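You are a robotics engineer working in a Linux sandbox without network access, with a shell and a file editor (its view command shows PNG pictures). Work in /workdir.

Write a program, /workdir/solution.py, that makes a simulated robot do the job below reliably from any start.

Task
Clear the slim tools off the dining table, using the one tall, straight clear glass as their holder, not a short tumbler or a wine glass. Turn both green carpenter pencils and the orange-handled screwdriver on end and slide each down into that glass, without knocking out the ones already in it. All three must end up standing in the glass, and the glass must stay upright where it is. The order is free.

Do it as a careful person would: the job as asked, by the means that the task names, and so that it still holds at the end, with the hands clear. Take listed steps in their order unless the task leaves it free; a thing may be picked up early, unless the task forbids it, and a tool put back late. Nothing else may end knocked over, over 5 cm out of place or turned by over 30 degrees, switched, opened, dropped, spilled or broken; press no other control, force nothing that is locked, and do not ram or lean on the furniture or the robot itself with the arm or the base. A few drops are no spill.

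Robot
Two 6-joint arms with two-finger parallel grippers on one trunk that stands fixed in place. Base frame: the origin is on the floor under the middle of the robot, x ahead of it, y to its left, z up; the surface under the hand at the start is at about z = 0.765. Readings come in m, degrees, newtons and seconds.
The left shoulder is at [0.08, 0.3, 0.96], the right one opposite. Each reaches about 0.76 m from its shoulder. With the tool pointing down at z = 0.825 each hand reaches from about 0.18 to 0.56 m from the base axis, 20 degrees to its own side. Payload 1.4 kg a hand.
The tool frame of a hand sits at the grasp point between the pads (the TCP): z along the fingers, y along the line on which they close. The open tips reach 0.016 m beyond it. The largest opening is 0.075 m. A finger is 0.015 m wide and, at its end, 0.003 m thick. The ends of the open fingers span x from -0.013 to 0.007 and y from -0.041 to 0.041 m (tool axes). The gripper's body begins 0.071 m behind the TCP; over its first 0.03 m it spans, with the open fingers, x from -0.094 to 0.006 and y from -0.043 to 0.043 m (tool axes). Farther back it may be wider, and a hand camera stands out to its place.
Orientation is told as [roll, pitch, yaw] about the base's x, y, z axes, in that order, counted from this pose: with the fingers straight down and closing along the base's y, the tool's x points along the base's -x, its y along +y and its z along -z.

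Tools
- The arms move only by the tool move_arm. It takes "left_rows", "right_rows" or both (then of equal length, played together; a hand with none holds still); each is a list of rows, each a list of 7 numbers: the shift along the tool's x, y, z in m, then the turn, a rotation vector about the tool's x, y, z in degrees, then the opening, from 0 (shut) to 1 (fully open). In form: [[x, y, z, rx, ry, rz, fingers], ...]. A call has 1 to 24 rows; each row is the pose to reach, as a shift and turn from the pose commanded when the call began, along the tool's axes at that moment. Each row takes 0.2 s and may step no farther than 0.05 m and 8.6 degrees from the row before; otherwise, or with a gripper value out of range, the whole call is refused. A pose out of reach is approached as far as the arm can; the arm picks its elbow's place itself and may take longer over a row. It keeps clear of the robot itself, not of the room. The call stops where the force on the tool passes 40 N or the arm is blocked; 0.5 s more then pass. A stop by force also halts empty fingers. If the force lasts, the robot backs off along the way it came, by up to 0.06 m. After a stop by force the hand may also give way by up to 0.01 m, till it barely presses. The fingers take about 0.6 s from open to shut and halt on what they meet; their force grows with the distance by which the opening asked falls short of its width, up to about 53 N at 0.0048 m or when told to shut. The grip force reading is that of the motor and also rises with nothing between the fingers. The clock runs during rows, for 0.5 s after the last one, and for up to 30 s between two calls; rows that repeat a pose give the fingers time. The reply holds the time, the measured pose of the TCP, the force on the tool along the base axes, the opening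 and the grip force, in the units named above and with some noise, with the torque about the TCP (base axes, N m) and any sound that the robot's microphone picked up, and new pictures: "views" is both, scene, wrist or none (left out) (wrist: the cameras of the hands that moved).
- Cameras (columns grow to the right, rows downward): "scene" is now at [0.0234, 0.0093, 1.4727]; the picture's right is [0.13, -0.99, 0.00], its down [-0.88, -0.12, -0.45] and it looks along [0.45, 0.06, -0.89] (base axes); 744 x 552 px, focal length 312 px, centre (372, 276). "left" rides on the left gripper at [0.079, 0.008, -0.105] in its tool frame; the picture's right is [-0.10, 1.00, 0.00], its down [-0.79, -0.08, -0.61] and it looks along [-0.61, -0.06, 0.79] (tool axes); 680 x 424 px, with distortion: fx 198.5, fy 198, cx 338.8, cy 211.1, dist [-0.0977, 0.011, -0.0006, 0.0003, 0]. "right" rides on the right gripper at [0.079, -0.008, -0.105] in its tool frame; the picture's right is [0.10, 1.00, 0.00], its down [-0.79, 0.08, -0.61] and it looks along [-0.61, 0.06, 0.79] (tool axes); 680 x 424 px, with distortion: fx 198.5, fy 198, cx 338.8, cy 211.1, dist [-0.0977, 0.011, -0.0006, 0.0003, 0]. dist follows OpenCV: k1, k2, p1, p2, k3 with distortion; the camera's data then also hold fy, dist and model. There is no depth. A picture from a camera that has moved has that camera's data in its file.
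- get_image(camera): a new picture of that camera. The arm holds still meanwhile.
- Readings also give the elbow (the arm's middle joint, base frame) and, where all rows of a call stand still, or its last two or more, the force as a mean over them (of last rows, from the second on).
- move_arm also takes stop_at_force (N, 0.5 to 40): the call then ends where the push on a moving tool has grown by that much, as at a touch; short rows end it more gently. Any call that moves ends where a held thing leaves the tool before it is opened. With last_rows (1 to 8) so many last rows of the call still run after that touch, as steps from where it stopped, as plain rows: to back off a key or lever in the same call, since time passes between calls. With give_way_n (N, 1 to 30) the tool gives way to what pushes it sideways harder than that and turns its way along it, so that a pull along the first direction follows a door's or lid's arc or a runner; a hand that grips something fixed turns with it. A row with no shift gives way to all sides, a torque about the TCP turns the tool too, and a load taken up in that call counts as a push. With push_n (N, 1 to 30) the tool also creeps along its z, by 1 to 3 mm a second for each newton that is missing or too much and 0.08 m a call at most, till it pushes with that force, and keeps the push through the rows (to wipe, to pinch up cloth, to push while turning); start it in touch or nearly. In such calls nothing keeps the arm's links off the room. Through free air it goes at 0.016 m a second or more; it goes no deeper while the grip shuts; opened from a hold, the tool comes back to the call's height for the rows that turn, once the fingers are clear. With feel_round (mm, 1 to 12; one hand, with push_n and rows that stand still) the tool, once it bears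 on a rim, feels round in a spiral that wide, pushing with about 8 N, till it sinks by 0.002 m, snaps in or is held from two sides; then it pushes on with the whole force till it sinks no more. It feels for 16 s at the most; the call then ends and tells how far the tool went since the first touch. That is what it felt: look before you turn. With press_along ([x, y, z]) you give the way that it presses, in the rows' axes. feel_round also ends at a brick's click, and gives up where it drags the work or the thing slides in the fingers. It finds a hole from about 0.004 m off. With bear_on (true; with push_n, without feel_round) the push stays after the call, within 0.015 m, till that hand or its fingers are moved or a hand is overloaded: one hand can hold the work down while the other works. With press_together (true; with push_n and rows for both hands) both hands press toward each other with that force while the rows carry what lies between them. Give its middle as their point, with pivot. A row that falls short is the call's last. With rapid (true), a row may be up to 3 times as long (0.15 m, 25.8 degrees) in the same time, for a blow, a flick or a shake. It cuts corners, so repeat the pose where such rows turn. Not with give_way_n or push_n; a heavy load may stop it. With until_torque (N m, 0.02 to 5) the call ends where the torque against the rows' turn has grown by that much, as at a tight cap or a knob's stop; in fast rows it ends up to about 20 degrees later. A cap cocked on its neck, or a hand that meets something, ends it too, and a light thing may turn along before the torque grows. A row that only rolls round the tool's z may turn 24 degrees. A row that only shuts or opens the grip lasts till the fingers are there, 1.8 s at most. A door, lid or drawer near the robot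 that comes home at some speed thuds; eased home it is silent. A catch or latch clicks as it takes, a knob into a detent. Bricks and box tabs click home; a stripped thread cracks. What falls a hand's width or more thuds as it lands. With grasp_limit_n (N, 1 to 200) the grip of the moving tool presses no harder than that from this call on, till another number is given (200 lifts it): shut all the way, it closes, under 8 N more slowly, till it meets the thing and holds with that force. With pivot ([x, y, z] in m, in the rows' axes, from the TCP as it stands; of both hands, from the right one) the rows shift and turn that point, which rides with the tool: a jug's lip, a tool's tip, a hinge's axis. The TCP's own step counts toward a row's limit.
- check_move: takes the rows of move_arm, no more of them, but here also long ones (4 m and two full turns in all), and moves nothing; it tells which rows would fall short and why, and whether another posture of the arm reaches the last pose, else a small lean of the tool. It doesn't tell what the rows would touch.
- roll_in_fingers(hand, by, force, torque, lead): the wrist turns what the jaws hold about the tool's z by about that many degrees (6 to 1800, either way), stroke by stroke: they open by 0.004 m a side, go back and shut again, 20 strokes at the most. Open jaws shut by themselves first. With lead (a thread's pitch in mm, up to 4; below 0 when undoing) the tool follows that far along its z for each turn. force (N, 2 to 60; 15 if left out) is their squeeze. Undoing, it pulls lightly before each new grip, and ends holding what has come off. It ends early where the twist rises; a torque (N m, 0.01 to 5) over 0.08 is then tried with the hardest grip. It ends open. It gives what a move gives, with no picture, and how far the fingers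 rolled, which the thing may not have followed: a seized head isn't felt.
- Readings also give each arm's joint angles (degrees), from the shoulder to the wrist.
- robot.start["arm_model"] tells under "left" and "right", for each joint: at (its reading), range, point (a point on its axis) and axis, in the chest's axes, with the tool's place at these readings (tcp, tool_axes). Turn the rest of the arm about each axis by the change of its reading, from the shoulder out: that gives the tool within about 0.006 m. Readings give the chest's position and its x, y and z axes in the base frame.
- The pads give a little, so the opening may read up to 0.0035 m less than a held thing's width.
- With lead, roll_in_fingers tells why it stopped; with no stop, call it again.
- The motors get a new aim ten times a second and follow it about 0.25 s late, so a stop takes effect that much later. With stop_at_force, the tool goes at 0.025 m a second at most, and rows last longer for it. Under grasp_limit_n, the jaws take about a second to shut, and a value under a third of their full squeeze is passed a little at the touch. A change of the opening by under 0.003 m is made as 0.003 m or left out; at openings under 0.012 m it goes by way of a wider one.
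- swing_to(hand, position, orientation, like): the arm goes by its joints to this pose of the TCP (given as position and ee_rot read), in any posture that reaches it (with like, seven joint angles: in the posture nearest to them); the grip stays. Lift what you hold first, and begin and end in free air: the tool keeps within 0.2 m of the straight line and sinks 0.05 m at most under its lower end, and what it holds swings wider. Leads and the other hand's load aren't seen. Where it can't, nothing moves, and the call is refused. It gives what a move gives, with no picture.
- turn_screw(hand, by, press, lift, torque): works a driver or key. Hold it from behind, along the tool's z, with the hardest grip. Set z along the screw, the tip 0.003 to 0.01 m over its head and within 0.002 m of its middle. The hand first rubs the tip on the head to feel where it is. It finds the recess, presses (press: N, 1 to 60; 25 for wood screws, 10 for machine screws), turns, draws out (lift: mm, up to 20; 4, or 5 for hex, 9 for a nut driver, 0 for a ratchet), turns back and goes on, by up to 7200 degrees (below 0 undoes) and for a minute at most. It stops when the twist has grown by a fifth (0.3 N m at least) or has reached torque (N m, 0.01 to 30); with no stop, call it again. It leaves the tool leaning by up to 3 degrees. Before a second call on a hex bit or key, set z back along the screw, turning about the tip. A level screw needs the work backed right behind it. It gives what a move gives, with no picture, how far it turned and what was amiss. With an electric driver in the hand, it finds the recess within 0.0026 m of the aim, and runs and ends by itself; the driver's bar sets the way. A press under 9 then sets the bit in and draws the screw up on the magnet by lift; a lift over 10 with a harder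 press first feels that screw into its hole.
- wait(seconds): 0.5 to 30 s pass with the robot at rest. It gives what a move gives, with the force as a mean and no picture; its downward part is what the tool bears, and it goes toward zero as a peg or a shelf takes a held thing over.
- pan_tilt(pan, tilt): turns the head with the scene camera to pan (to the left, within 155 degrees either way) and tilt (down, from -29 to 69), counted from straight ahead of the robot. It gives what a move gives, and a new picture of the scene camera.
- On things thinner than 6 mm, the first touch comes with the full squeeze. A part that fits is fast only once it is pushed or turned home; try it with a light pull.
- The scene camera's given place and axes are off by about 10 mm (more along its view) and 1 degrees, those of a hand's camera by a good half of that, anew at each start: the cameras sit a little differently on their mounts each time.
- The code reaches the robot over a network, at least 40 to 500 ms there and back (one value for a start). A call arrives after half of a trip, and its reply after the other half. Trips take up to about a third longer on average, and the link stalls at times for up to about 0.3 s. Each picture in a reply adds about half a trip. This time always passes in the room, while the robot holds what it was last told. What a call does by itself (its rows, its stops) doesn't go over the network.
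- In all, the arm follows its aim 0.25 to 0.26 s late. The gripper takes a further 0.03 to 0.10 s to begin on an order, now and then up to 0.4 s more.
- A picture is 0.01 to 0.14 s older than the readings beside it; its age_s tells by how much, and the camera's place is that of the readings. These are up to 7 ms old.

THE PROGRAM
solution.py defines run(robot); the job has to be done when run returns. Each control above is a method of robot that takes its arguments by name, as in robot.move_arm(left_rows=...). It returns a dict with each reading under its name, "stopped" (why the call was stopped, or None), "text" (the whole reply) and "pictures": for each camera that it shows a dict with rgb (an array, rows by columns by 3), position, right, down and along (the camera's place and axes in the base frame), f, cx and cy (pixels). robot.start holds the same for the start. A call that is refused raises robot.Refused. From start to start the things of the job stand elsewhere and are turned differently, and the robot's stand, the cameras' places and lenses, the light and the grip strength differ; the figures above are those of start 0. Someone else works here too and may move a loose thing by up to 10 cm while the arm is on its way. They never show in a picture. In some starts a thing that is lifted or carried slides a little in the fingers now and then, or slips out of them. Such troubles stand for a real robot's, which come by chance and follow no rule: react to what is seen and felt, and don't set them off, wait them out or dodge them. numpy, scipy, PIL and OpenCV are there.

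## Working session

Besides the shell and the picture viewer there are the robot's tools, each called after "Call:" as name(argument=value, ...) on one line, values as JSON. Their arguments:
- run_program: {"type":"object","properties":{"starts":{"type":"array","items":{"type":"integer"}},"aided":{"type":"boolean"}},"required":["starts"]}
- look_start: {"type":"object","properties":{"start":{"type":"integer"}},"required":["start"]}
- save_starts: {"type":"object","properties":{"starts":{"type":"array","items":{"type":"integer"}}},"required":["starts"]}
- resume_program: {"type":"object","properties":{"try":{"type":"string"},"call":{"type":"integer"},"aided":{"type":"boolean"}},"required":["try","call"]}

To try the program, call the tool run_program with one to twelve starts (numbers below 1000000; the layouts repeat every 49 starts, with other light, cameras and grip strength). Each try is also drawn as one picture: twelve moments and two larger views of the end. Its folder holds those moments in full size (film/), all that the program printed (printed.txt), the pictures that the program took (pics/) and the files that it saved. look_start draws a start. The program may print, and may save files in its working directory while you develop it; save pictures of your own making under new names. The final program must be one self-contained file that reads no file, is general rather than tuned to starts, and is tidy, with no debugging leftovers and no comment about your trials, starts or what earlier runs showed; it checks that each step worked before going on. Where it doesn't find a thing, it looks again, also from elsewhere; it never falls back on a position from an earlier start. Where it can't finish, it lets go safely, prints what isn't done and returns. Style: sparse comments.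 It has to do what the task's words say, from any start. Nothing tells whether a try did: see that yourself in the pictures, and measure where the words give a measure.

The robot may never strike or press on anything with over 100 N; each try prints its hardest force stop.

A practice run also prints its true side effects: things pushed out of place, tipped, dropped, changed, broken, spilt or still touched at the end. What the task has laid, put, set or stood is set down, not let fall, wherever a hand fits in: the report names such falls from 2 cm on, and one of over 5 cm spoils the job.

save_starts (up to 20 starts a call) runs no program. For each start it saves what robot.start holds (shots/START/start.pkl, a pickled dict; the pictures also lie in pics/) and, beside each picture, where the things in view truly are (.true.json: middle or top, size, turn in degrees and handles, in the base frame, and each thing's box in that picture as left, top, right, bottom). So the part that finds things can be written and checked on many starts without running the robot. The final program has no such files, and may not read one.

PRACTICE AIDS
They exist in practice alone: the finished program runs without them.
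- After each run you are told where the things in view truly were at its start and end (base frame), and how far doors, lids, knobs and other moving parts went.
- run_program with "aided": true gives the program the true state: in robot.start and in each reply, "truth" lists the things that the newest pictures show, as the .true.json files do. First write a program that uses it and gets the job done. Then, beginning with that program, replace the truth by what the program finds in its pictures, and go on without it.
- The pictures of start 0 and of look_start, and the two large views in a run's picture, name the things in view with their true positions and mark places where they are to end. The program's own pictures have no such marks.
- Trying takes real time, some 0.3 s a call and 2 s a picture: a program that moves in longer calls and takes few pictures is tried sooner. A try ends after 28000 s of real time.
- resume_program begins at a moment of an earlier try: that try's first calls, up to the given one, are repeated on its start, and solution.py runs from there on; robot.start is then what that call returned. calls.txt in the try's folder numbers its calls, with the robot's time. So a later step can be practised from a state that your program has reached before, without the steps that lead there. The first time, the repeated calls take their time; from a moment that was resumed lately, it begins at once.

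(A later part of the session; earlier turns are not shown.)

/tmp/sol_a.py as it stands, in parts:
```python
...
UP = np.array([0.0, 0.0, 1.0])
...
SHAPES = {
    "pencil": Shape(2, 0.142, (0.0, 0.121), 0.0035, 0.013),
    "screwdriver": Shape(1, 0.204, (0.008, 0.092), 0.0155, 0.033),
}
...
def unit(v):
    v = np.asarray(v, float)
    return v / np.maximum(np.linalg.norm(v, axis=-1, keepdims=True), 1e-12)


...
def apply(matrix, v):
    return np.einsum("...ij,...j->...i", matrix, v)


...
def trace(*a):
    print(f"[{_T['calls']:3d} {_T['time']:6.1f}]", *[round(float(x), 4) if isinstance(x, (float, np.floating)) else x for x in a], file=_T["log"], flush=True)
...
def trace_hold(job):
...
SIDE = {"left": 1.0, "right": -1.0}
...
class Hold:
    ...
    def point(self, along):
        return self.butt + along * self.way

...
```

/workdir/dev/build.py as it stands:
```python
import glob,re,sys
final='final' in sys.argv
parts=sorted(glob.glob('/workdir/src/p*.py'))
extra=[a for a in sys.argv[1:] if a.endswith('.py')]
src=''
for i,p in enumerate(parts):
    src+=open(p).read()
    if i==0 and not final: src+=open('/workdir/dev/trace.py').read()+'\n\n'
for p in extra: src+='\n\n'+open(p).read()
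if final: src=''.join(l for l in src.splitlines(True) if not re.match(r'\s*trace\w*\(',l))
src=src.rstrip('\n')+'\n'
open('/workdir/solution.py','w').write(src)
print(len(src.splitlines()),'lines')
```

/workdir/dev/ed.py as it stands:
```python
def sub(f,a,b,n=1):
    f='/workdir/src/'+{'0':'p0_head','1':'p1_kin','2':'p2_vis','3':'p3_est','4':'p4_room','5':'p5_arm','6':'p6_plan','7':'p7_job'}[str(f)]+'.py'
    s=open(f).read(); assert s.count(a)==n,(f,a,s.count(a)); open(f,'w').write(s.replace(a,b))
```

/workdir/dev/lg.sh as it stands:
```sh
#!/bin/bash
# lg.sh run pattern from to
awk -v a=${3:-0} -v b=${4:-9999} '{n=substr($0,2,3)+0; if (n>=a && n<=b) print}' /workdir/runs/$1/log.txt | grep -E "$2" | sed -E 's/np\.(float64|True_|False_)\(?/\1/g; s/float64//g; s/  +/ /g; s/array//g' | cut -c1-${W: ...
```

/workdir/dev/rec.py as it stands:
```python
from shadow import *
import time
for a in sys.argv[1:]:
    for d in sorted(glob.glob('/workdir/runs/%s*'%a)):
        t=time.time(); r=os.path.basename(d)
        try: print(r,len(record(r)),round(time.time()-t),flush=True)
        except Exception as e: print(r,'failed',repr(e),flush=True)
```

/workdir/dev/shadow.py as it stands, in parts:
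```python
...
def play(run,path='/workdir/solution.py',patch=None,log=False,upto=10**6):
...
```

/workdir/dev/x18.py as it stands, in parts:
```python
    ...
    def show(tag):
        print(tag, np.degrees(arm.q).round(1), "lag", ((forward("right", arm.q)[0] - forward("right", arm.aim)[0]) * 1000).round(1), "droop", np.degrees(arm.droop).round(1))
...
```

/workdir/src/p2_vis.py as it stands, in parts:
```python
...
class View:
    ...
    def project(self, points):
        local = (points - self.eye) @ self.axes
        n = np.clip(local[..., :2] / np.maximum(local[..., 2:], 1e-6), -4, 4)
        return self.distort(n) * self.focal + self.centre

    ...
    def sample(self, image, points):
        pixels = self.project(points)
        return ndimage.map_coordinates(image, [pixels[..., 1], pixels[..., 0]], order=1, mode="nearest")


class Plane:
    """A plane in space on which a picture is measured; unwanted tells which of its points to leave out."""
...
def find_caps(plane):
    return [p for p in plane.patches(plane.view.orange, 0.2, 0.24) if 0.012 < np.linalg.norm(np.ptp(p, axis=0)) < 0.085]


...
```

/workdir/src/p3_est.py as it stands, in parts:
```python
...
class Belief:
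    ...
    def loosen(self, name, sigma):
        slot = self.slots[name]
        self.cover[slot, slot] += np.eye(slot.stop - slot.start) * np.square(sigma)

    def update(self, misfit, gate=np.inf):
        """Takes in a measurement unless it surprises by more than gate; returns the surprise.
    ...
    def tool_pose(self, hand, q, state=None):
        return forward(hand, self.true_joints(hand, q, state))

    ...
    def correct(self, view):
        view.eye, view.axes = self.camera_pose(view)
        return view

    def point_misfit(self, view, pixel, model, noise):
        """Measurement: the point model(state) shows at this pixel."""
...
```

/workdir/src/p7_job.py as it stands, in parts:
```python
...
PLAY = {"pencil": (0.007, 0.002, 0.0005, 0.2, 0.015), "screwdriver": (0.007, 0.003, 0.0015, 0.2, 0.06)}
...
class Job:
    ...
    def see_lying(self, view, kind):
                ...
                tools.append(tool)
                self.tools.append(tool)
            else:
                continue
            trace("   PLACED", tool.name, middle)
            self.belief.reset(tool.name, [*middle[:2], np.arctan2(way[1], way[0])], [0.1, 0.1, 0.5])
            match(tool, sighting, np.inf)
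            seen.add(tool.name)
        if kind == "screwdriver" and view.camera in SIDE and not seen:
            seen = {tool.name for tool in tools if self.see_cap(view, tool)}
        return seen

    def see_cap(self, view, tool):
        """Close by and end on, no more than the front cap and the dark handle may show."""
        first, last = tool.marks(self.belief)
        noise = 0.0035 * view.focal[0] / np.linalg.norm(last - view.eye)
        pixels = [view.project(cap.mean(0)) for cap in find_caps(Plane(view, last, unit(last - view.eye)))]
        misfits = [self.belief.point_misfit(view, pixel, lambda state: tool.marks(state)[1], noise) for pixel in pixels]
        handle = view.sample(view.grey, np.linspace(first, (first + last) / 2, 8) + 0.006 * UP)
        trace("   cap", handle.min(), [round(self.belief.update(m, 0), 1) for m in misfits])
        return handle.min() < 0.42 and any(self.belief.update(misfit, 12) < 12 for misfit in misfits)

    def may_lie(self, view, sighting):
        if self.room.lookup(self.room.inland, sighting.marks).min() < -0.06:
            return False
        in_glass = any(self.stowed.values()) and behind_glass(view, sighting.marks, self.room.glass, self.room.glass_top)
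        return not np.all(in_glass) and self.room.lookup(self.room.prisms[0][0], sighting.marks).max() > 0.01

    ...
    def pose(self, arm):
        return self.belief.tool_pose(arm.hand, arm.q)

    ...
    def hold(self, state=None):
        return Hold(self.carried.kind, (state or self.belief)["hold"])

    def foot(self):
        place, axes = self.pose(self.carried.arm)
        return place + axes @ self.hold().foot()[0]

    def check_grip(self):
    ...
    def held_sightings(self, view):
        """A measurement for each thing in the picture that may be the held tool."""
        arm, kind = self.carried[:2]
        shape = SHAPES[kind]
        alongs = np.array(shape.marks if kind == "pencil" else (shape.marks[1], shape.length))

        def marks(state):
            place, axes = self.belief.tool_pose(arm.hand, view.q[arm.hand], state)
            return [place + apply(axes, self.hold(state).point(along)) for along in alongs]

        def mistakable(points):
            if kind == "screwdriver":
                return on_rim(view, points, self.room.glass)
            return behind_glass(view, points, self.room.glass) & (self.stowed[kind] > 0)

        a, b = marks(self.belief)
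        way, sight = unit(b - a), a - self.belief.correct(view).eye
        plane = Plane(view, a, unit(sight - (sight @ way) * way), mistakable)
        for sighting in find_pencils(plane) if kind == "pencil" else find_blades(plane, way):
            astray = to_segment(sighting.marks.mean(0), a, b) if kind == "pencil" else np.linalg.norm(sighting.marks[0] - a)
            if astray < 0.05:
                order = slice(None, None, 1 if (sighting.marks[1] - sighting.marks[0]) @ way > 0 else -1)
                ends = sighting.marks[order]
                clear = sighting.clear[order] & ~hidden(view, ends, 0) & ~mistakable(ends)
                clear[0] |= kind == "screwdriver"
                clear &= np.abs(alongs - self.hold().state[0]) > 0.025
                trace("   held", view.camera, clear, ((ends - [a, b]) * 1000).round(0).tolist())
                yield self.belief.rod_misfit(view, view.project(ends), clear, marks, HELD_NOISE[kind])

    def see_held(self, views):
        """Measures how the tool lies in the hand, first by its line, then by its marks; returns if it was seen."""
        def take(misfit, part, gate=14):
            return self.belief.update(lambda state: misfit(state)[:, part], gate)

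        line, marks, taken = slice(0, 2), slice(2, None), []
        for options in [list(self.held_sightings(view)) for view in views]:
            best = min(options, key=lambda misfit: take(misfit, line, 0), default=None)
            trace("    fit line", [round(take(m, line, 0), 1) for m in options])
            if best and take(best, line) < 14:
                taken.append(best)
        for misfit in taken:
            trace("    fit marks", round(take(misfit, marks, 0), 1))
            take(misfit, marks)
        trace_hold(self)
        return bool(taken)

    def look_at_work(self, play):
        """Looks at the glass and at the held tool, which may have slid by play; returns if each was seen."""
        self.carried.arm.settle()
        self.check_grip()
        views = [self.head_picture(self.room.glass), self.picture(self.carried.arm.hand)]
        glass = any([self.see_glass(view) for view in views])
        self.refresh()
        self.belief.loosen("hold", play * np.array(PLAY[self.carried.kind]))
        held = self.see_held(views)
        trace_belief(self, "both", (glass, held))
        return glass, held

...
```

View /workdir/dev/a.png

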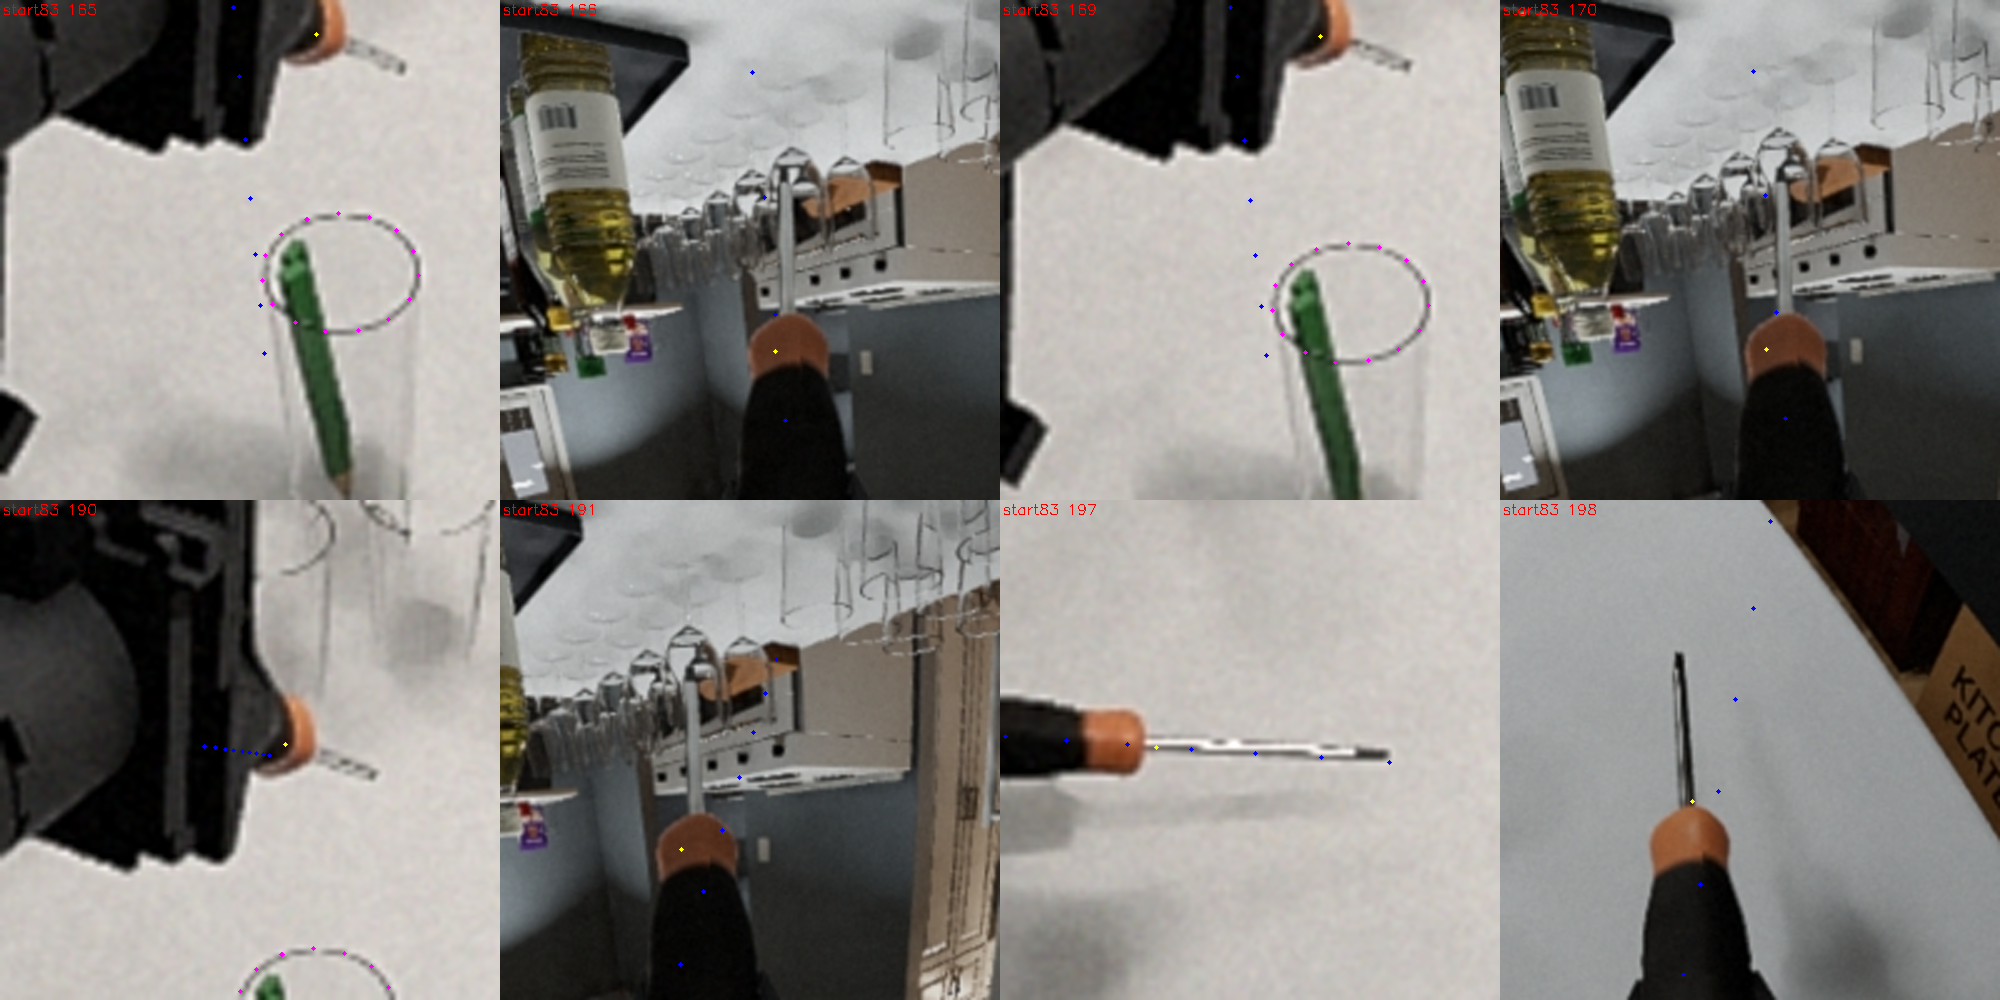

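```bash
cd /workdir/dev; export OMP_NUM_THREADS=1; python3 - <<'EOF'
from ed import sub
sub(7,'''        if kind == "screwdriver" and view.camera in SIDE and not seen:
            seen = {tool.name for tool in tools if self.see_cap(view, tool)}
        return seen

    def see_cap(self, view, tool):
        """Close by and end on, no more than the front cap and the dark handle may show."""
        first, last = tool.marks(self.belief)
        noise = 0.0035 * view.focal[0] / np.linalg.norm(last - view.eye)
        pixels = [view.project(cap.mean(0)) for cap in find_caps(Plane(view, last, unit(last - view.eye)))]
        misfits = [self.belief.point_misfit(view, pixel, lambda state: tool.marks(state)[1], noise) for pixel in pixels]
        handle = view.sample(view.grey, np.linspace(first, (first + last) / 2, 8) + 0.006 * UP)
        trace("   cap", handle.min(), [round(self.belief.update(m, 0), 1) for m in misfits])
        return handle.min() < 0.42 and any(self.belief.update(misfit, 12) < 12 for misfit in misfits)
''','''        if kind == "screwdriver" and view.camera in SIDE and not seen:
            seen = {tool.name for tool in tools if self.see_end_on(view, tool)}
        return seen

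    def see_end_on(self, view, tool):
        """Close by and end on, no more than the front cap and the dark handle may show."""
        first, last = tool.marks(self.belief)
        handle = view.sample(view.grey, np.linspace(first, (first + last) / 2, 8) + 0.006 * UP)
        return handle.min() < 0.42 and self.see_cap(view, lambda state: tool.marks(state)[1])

    def see_cap(self, view, model):
        """Takes in an orange cap that shows near the point model(state)."""
        at = model(self.belief)
        noise = 0.0035 * view.focal[0] / np.linalg.norm(at - view.eye)
        caps = find_caps(Plane(view, at, unit(at - view.eye)))
        misfits = [self.belief.point_misfit(view, view.project(cap.mean(0)), model, noise) for cap in caps]
        trace("   cap", view.camera, [round(self.belief.update(m, 0), 1) for m in misfits])
        return any(self.belief.update(misfit, 12) < 12 for misfit in misfits)
''')
sub(7,'''    def foot(self):
        place, axes = self.pose(self.carried.arm)
        return place + axes @ self.hold().foot()[0]
''','''    def held_point(self, along, state):
        place, axes = self.belief.tool_pose(self.carried.arm.hand, self.carried.arm.q, state)
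        return place + apply(axes, self.hold(state).point(along))

    def foot(self):
        place, axes = self.pose(self.carried.arm)
        return place + axes @ self.hold().foot()[0]
''')
sub(7,'''        arm, kind = self.carried[:2]
        shape = SHAPES[kind]
        alongs = np.array(shape.marks if kind == "pencil" else (shape.marks[1], shape.length))

        def marks(state):
            place, axes = self.belief.tool_pose(arm.hand, view.q[arm.hand], state)
            return [place + apply(axes, self.hold(state).point(along)) for along in alongs]
''','''        kind, shape = self.carried.kind, SHAPES[self.carried.kind]
        alongs = np.array(shape.marks if kind == "pencil" else (shape.marks[1], shape.length))

        def marks(state):
            return [self.held_point(along, state) for along in alongs]
''')
sub(7,'''            take(misfit, marks)
        trace_hold(self)
''','''            take(misfit, marks)
        if self.carried.kind == "screwdriver" and not taken:
            # It may have swung in the fingers; the cap tells where to seek the shaft next time.
            for view in views:
                self.see_cap(self.belief.correct(view), lambda state: self.held_point(self.hold().shape.marks[1], state))
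        trace_hold(self)
''')
sub(7,'''        self.belief.loosen("hold", play * np.array(PLAY[self.carried.kind]))
''','''        sigma = np.array(PLAY[self.carried.kind])
        self.belief.loosen("hold", play * sigma)
        # Shift and yaw stay small between the pads.
        self.belief.update(lambda state: (state["hold"] / sigma)[:, 2::2] / 2)
''')
EOF
python3 build.py; cd ..;  W=200 dev/lg.sh 027_start112 "PLAN|SETBACK|PLACED|SOUND|hold \[" 30 330 | cut -c1-170 | grep -v "tilt 8[0-9]"; W=200 dev/lg.sh 027_start85 "standing|entry|down|SETBACK|RELEASE|look both" 60 165 | cut -c1-120
```

```text
1762 lines
[ 35 120.9] PLACED pencil 1 [ 0.3676 -0.1107 0.7685]
[ 35 120.9] SETBACK the pencil is no longer where it was
[ 41 136.9] PLAN pencil 2 Plan(cost=2.911895774026181), hand='right', grip=Grip(at=0.065, side=1, tilt=0, lean=0, skew=0, cost=0.0), target=(([ 0.36 , -0.431 , 0.7685]), 
[ 45 157.4] PLAN pencil 2 Plan(cost=2.919222287812915), hand='right', grip=Grip(at=0.065, side=1, tilt=0, lean=0, skew=0, cost=0.0), target=(([ 0.36 , -0.431 , 0.7685]), 
[ 54 177.6] hold [64.9 5.7 0. 0.1 0. ] mid err [5. 8. 0.] true tilt 0 yaw 139.0 mine tilt 0 yaw 140 [0.402, 0.09, 0.84] 0
[ 59 188.2] hold [64.3 5.2 0.6 0. 0.1] mid err [6. 9. 0.] true tilt 1 yaw 89.0 mine tilt 0 yaw 90 [0.402, 0.09, 0.84] 0
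[ 69 210.6] PLACED pencil 4 [ 0.3606 -0.3702 0.7685]
[ 69 210.6] PLAN pencil 4 Plan(cost=0.5269126188512095), hand='right', grip=Grip(at=0.018, side=1, tilt=28, lean=0, skew=0, cost=0), target=None)
[ 73 224.2] PLAN pencil 4 Plan(cost=0.5444629852387776), hand='right', grip=Grip(at=0.018, side=1, tilt=28, lean=0, skew=0, cost=0), target=None)
[ 82 240.8] hold [16. 7.5 0. 28.5 0. ] mid err [ 7. 9. -0.] true tilt 0 yaw 90.0 mine tilt 0 yaw 90 [0.402, 0.09, 0.84] 0
[122 326.2] PLAN pencil 1 Plan(cost=2.8270918123806195), hand='right', grip=Grip(at=0.065, side=-1, tilt=0, lean=0, skew=0, cost=0.0), target=(([ 0.3344, -0.1072, 0.7685]
[126 339.8] PLAN pencil 1 Plan(cost=2.8251030066820313), hand='right', grip=Grip(at=0.065, side=-1, tilt=0, lean=0, skew=0, cost=0.0), target=(([ 0.3344, -0.1072, 0.7685]
[135 357.7] hold [ 63.4 -4.7 0. -179.6 0. ] mid err [ 4. 10. -1.] true tilt 0 yaw 61.0 mine tilt 0 yaw 62 [0.402, 0.09, 0.84] 0
[140 365.7] hold [ 64. -4.7 0.1 -175.8 0.2] mid err [6. 8. 1.] true tilt 1 yaw 22.0 mine tilt 4 yaw 23 [0.402, 0.09, 0.84] 0
[150 387.5] PLACED pencil 5 [ 0.3901 -0.0839 0.7685]
[150 387.5] PLAN pencil 5 Plan(cost=0.5551027502657409), hand='left', grip=Grip(at=0.018, side=1, tilt=28, lean=0, skew=0, cost=0), target=None)
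[157 412.7] PLAN pencil 5 Plan(cost=0.5009088495976778), hand='left', grip=Grip(at=0.018, side=1, tilt=28, lean=0, skew=0, cost=0), target=None)
[161 423.2] PLAN pencil 5 Plan(cost=0.5235652986201258), hand='left', grip=Grip(at=0.018, side=1, tilt=28, lean=0, skew=0, cost=0), target=None)
[170 439.5] hold [15.2 7.8 0. 28.2 0. ] mid err [ 4. 8. -0.] true tilt 1 yaw 21.0 mine tilt 0 yaw 22 [0.402, 0.09, 0.84] 0
[176 452.1] hold [15.2 9.1 -0.5 46.3 -0.3] mid err [1. 8. 2.] true tilt 108 yaw -65.0 mine tilt 72 yaw -67 [0.402, 0.09, 0.84] 0
[208 513.1] PLAN screwdriver 3 Plan(cost=4.898422794126618), hand='left', grip=Grip(at=0.055, side=-1, tilt=0, lean=-10, skew=0, cost=1.5), target=(([0.401 , 0.2658, 0.78
[212 537.0] PLAN screwdriver 3 Plan(cost=4.88376000474998), hand='left', grip=Grip(at=0.055, side=-1, tilt=0, lean=-10, skew=0, cost=1.5), target=(([0.401 , 0.2658, 0.780
[221 562.0] hold [ 54.6 2.2 0. -179.9 0. ] mid err [2. 7. 0.] true tilt 0 yaw 12.0 mine tilt 0 yaw 12 [0.402, 0.09, 0.84] 0
[226 570.6] hold [ 42.7 4.4 1.5 -204.1 -1.6] mid err [ 1. 17. -29.] true tilt 1 yaw 67.0 mine tilt 25 yaw 63 [0.402, 0.09, 0.84] 0
[238 596.2] PLACED screwdriver 6 [0.4226 0.3045 0.7805]
[238 596.2] PLAN screwdriver 6 Plan(cost=0.7782735229124816), hand='left', grip=Grip(at=0.05, side=1, tilt=15, lean=0, skew=0, cost=0.3333333333333333), target=None)
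[243 612.8] PLAN screwdriver 6 Plan(cost=0.7781302543603669), hand='left', grip=Grip(at=0.05, side=1, tilt=15, lean=0, skew=0, cost=0.3333333333333333), target=None)
[254 632.4] hold [ 48.3 -10.2 0. 15.1 0. ] mid err [-7. 11. 1.] true tilt 3 yaw 67.0 mine tilt 0 yaw 70 [0.402, 0.09, 0.84] 0
[255 634.4] SETBACK the left arm was stopped: stopped in row 5 (left hand): the held thing left the tool; the commanded pose is now the measured one
[262 651.7] PLACED screwdriver 7 [0.3939 0.3115 0.7805]
[262 651.7] PLAN screwdriver 7 Plan(cost=1.2628464110286346), hand='left', grip=Grip(at=0.05, side=1, tilt=5, lean=0, skew=0, cost=0.6666666666666666), target=None)
[266 667.1] PLAN screwdriver 7 Plan(cost=1.237482867644806), hand='left', grip=Grip(at=0.05, side=1, tilt=5, lean=0, skew=0, cost=0.6666666666666666), target=None)
[277 686.6] hold [ 49. -11. 0. 5.2 0. ] mid err [ 0. 10. 2.] true tilt 79 yaw 68.0 mine tilt 0 yaw 67 [0.402, 0.09, 0.84] 0
[278 688.2] SETBACK the left arm was stopped: stopped in row 5 (left hand): the held thing left the tool; the commanded pose is now the measured one
[285 705.4] PLACED screwdriver 8 [0.3956 0.3041 0.7805]
[285 705.4] PLAN screwdriver 8 Plan(cost=0.7774401299596967), hand='left', grip=Grip(at=0.05, side=1, tilt=15, lean=0, skew=0, cost=0.3333333333333333), target=None)
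[289 720.7] PLAN screwdriver 8 Plan(cost=0.7775000136681404), hand='left', grip=Grip(at=0.05, side=1, tilt=15, lean=0, skew=0, cost=0.3333333333333333), target=None)
[300 741.1] hold [48. -9.9 0. 15.1 0. ] mid err [-1. 12. -0.] true tilt 43 yaw 67.0 mine tilt 0 yaw 67 [0.402, 0.09, 0.84] 0
[302 746.6] SETBACK the left arm was stopped: stopped in row 9 (left hand): the held thing left the tool; the commanded pose is now the measured one
[309 762.8] PLACED screwdriver 9 [0.4213 0.2651 0.7805]
[309 762.8] PLAN screwdriver 9 Plan(cost=1.2434702777483464), hand='left', grip=Grip(at=0.05, side=1, tilt=5, lean=0, skew=0, cost=0.6666666666666666), target=None)
[313 776.4] PLAN screwdriver 9 Plan(cost=1.2001079268274388), hand='left', grip=Grip(at=0.05, side=1, tilt=5, lean=0, skew=0, cost=0.6666666666666666), target=None)
[323 794.2] hold [48.8 -7.5 0. 5.1 0. ] mid err [-4. 10. 0.] true tilt 19 yaw 80.0 mine tilt 0 yaw 84 [0.402, 0.09, 0.84] 0
[ 67 170.1] look both (True, True) | pencil 1: [-13. -11.] -2d | screwdriver 3: [ 3. -16.] -5d | glass [ -4. -17.]
[ 67 170.1] entry [-7. -7.] [-1. 5.] 1.9167
[ 71 178.6] look both (True, True) | pencil 1: [-13. -11.] -2d | screwdriver 3: [ 4. -16.] -5d | glass [ -4. -17.]
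[ 73 183.0] down 0.917 5.663
[ 74 184.3] down again 0.917 2.7602
[ 75 185.7] down 0.905 -9.1366
[ 76 187.0] down 0.893 5.9029
[ 77 188.2] down again 0.893 0.505
[ 78 189.3] down 0.881 -1.303
[ 79 190.8] down 0.869 2.4343
[ 82 193.5] look both (True, True) | pencil 1: [-13. -11.] -2d | screwdriver 3: [ 3. -16.] -5d | glass [ -4. -17.]
[ 83 195.9] down 0.857 2.5609
[ 84 197.3] down 0.845 3.1907
[ 85 198.7] down 0.833 -1.4354
[ 86 199.9] down 0.821 3.24
[ 87 201.2] down 0.809 -0.7195
[ 88 202.4] down 0.797 -0.3286
[ 89 203.6] down 0.7919 0.2243
[ 89 203.6] RELEASE at 15.1188
[ 96 220.3] standing 26.79 [21. 12.] [12. 21.]
[123 295.3] look both (True, True) | screwdriver 3: [ 3. -17.] -5d | glass [ -6. -18.]
[123 295.3] entry [ 8. -15.] [0. 5.] 3.1713
[127 302.9] look both (True, True) | screwdriver 3: [ 3. -17.] -5d | glass [ -6. -18.]
[129 307.7] down 0.917 0.5153
[130 309.0] down 0.905 11.5095
[131 310.4] down again 0.905 9.8681
[132 311.8] RELEASE at 140.032
[133 313.8] SETBACK the pencil did not slide down
[138 321.3] look both (True, True) | screwdriver 3: [ 3. -17.] -5d | glass [ -6. -18.]
[138 321.3] entry [ 0. -17.] [-4. -2.] 3.3551
[142 329.4] look both (True, True) | screwdriver 3: [ 3. -17.] -5d | glass [ -6. -18.]
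[144 334.5] down 0.917 -3.5591
[145 335.7] down 0.905 -0.2895
[146 337.1] down 0.893 2.227
[147 338.5] down 0.881 2.4902
[148 339.6] down 0.869 -0.3548
[151 342.3] look both (True, False) | screwdriver 3: [ 3. -17.] -5d | glass [ -6. -18.]
[152 344.6] down 0.857 2.3353
[153 345.8] down 0.845 0.4348
[154 347.1] down 0.833 0.5219
[155 348.2] down 0.821 -0.9819
[156 349.4] down 0.809 1.9096
[157 350.5] down 0.8046 -0.1581
[157 350.5] RELEASE at 27.4573
[164 367.1] standing 25.1818 [21. 15.] [12. 18.]
[164 367.1] standing -0.9196 [24. 9.] [-24. -3.]
```

```bash
cd /workdir/dev; export OMP_NUM_THREADS=1; python3 rec.py 027_start83; cat > x33.py <<'EOF'
from shadow import *
out=play(sys.argv[1],log=(int(sys.argv[2]),int(sys.argv[3])),upto=int(sys.argv[3]))
EOF
python3 x33.py 027_start83 162 199 | grep -v -E "blade|rim" | sed -E 's/np.float64//g; s/  +/ /g' | cut -c1-160
```

```text
027_start83 108 81
[166 0.0] fit line []
[166 0.0] fit line []
[166 0.0] cap scene [(18.8), (3073.1), (444.6)]
[166 0.0] cap left [(95.1), (0.3), (40.9)]
[166 0.0] hold [ 46.9 -10.1 0.3 16.4 0.8] mid err [-41. 30. -10.] true tilt 127 yaw -52.0 mine tilt 89 yaw 63 [0.505, -0.22, 0.84] 0
[166 0.0] look both (True, False) | glass [-18. -8.]
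[170 0.0] held left [ True False] [[3.0, 3.0, 1.0], [25.0, 20.0, 43.0]]
[170 0.0] fit line []
[170 0.0] fit line [(42.9)]
[170 0.0] cap scene [(13.3), (2336.8), (2441.4)]
[170 0.0] cap left [(132.0), (0.0), (1067.0), (34.2), (519.9)]
[170 0.0] hold [ 46.9 -10.1 0.3 16.6 1. ] mid err [-39. 30. -11.] true tilt 128 yaw -51.0 mine tilt 88 yaw 2 [0.505, -0.22, 0.84] 0
[170 0.0] look both (True, False) | glass [-18. -8.]
[174 0.0] fit line []
[174 0.0] fit line []
[174 0.0] cap scene [(9.8), (1258.4), (1804.2)]
[174 0.0] cap left [(57.2), (318.6), (1.5), (889.9), (56.8), (2160.7)]
[174 0.0] hold [39.2 -5.8 -0.2 58.3 -0.6] mid err [-15. -12. -4.] true tilt 128 yaw -52.0 mine tilt 47 yaw -54 [0.505, -0.22, 0.84] 0
[174 0.0] look both (True, False) | glass [-18. -7.]
[178 0.0] held scene [ True True] [[6.0, -8.0, -9.0], [-5.0, 7.0, 13.0]]
[178 0.0] held left [ True True] [[6.0, 1.0, -3.0], [-8.0, 2.0, 7.0]]
[178 0.0] fit line [(0.0)]
[178 0.0] fit line [(18.0)]
[178 0.0] fit marks 1.8
[178 0.0] hold [36.1 -5.7 -0.5 59.7 1.6] mid err [-11. -14. -6.] true tilt 128 yaw -52.0 mine tilt 46 yaw -51 [0.505, -0.22, 0.84] 0
[178 0.0] look both (True, True) | glass [-18. -7.]
[182 0.0] held scene [ True True] [[4.0, -5.0, -6.0], [-5.0, 6.0, 8.0]]
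[182 0.0] held left [ True True] [[4.0, 1.0, -2.0], [-15.0, -1.0, 8.0]]
[182 0.0] fit line [(0.0)]
[182 0.0] fit line [(23.0)]
[182 0.0] fit marks 0.8
[182 0.0] hold [33.5 -5. -0.5 59.5 2.5] mid err [-10. -16. -7.] true tilt 128 yaw -52.0 mine tilt 46 yaw -49 [0.505, -0.22, 0.84] 0
[182 0.0] look both (True, True) | glass [-18. -7.]
[186 0.0] held scene [ True True] [[3.0, -4.0, -6.0], [-4.0, 5.0, 7.0]]
[186 0.0] held left [ True True] [[-1.0, -0.0, -0.0], [-40.0, 18.0, 37.0]]
[186 0.0] fit line [(0.1)]
[186 0.0] fit line [(34.9)]
[186 0.0] fit marks 0.5
[186 0.0] hold [31.2 -5.6 -0.4 60. 3. ] mid err [ -9. -17. -10.] true tilt 128 yaw -53.0 mine tilt 45 yaw -49 [0.505, -0.22, 0.84] 0
[186 0.0] look both (True, True) | glass [-18. -7.]
[191 0.0] held scene [ True True] [[-1.0, 1.0, 1.0], [-8.0, 9.0, 13.0]]
[191 0.0] held left [ True True] [[0.0, 4.0, 4.0], [-26.0, 5.0, 20.0]]
[191 0.0] fit line [(0.0)]
[191 0.0] fit line [(30.5)]
[191 0.0] fit marks 0.3
[191 0.0] hold [30.7 -5.7 -0.2 60.5 3.7] mid err [ -8. -17. -12.] true tilt 128 yaw -52.0 mine tilt 45 yaw -47 [0.505, -0.22, 0.84] 0
[191 0.0] look both (True, True) | glass [-18. -7.]
[198 0.0] held scene [ True True] [[8.0, 12.0, 5.0], [12.0, 9.0, 8.0]]
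[198 0.0] held left [ True True] [[-0.0, -0.0, -0.0], [6.0, -9.0, -1.0]]
[198 0.0] fit line [(0.2)]
[198 0.0] fit line [(3.9)]
[198 0.0] fit marks 1.3
[198 0.0] fit marks 3.8
[198 0.0] hold [41.6 -7.6 1.6 58.7 -0.2] mid err [-13. -4. -7.] true tilt 25 yaw -110.0 mine tilt 15 yaw -112 [0.505, -0.22, 0.84] 0
[198 0.0] look both (True, True) | glass [-18. -7.]
```

```bash
cd /workdir; ls; wc -l src/*.py solution.py; ls runs | tail -20
```

```text
dev
log.txt
pics
runs
shots
solution.py
src
src_v1
src_v2
src_v3
start0
    61 src/p0_head.py
   100 src/p1_kin.py
   297 src/p2_vis.py
   111 src/p3_est.py
   156 src/p4_room.py
    70 src/p5_arm.py
   236 src/p6_plan.py
   676 src/p7_job.py
  1762 solution.py
  3469 total
026_start75
026_start76
026_start77
026_start78
026_start79
026_start80
026_start81
026_start82
027_start106
027_start108
027_start109
027_start112
027_start116
027_start123
027_start124
027_start83
027_start84
027_start85
027_start87
027_start99
```

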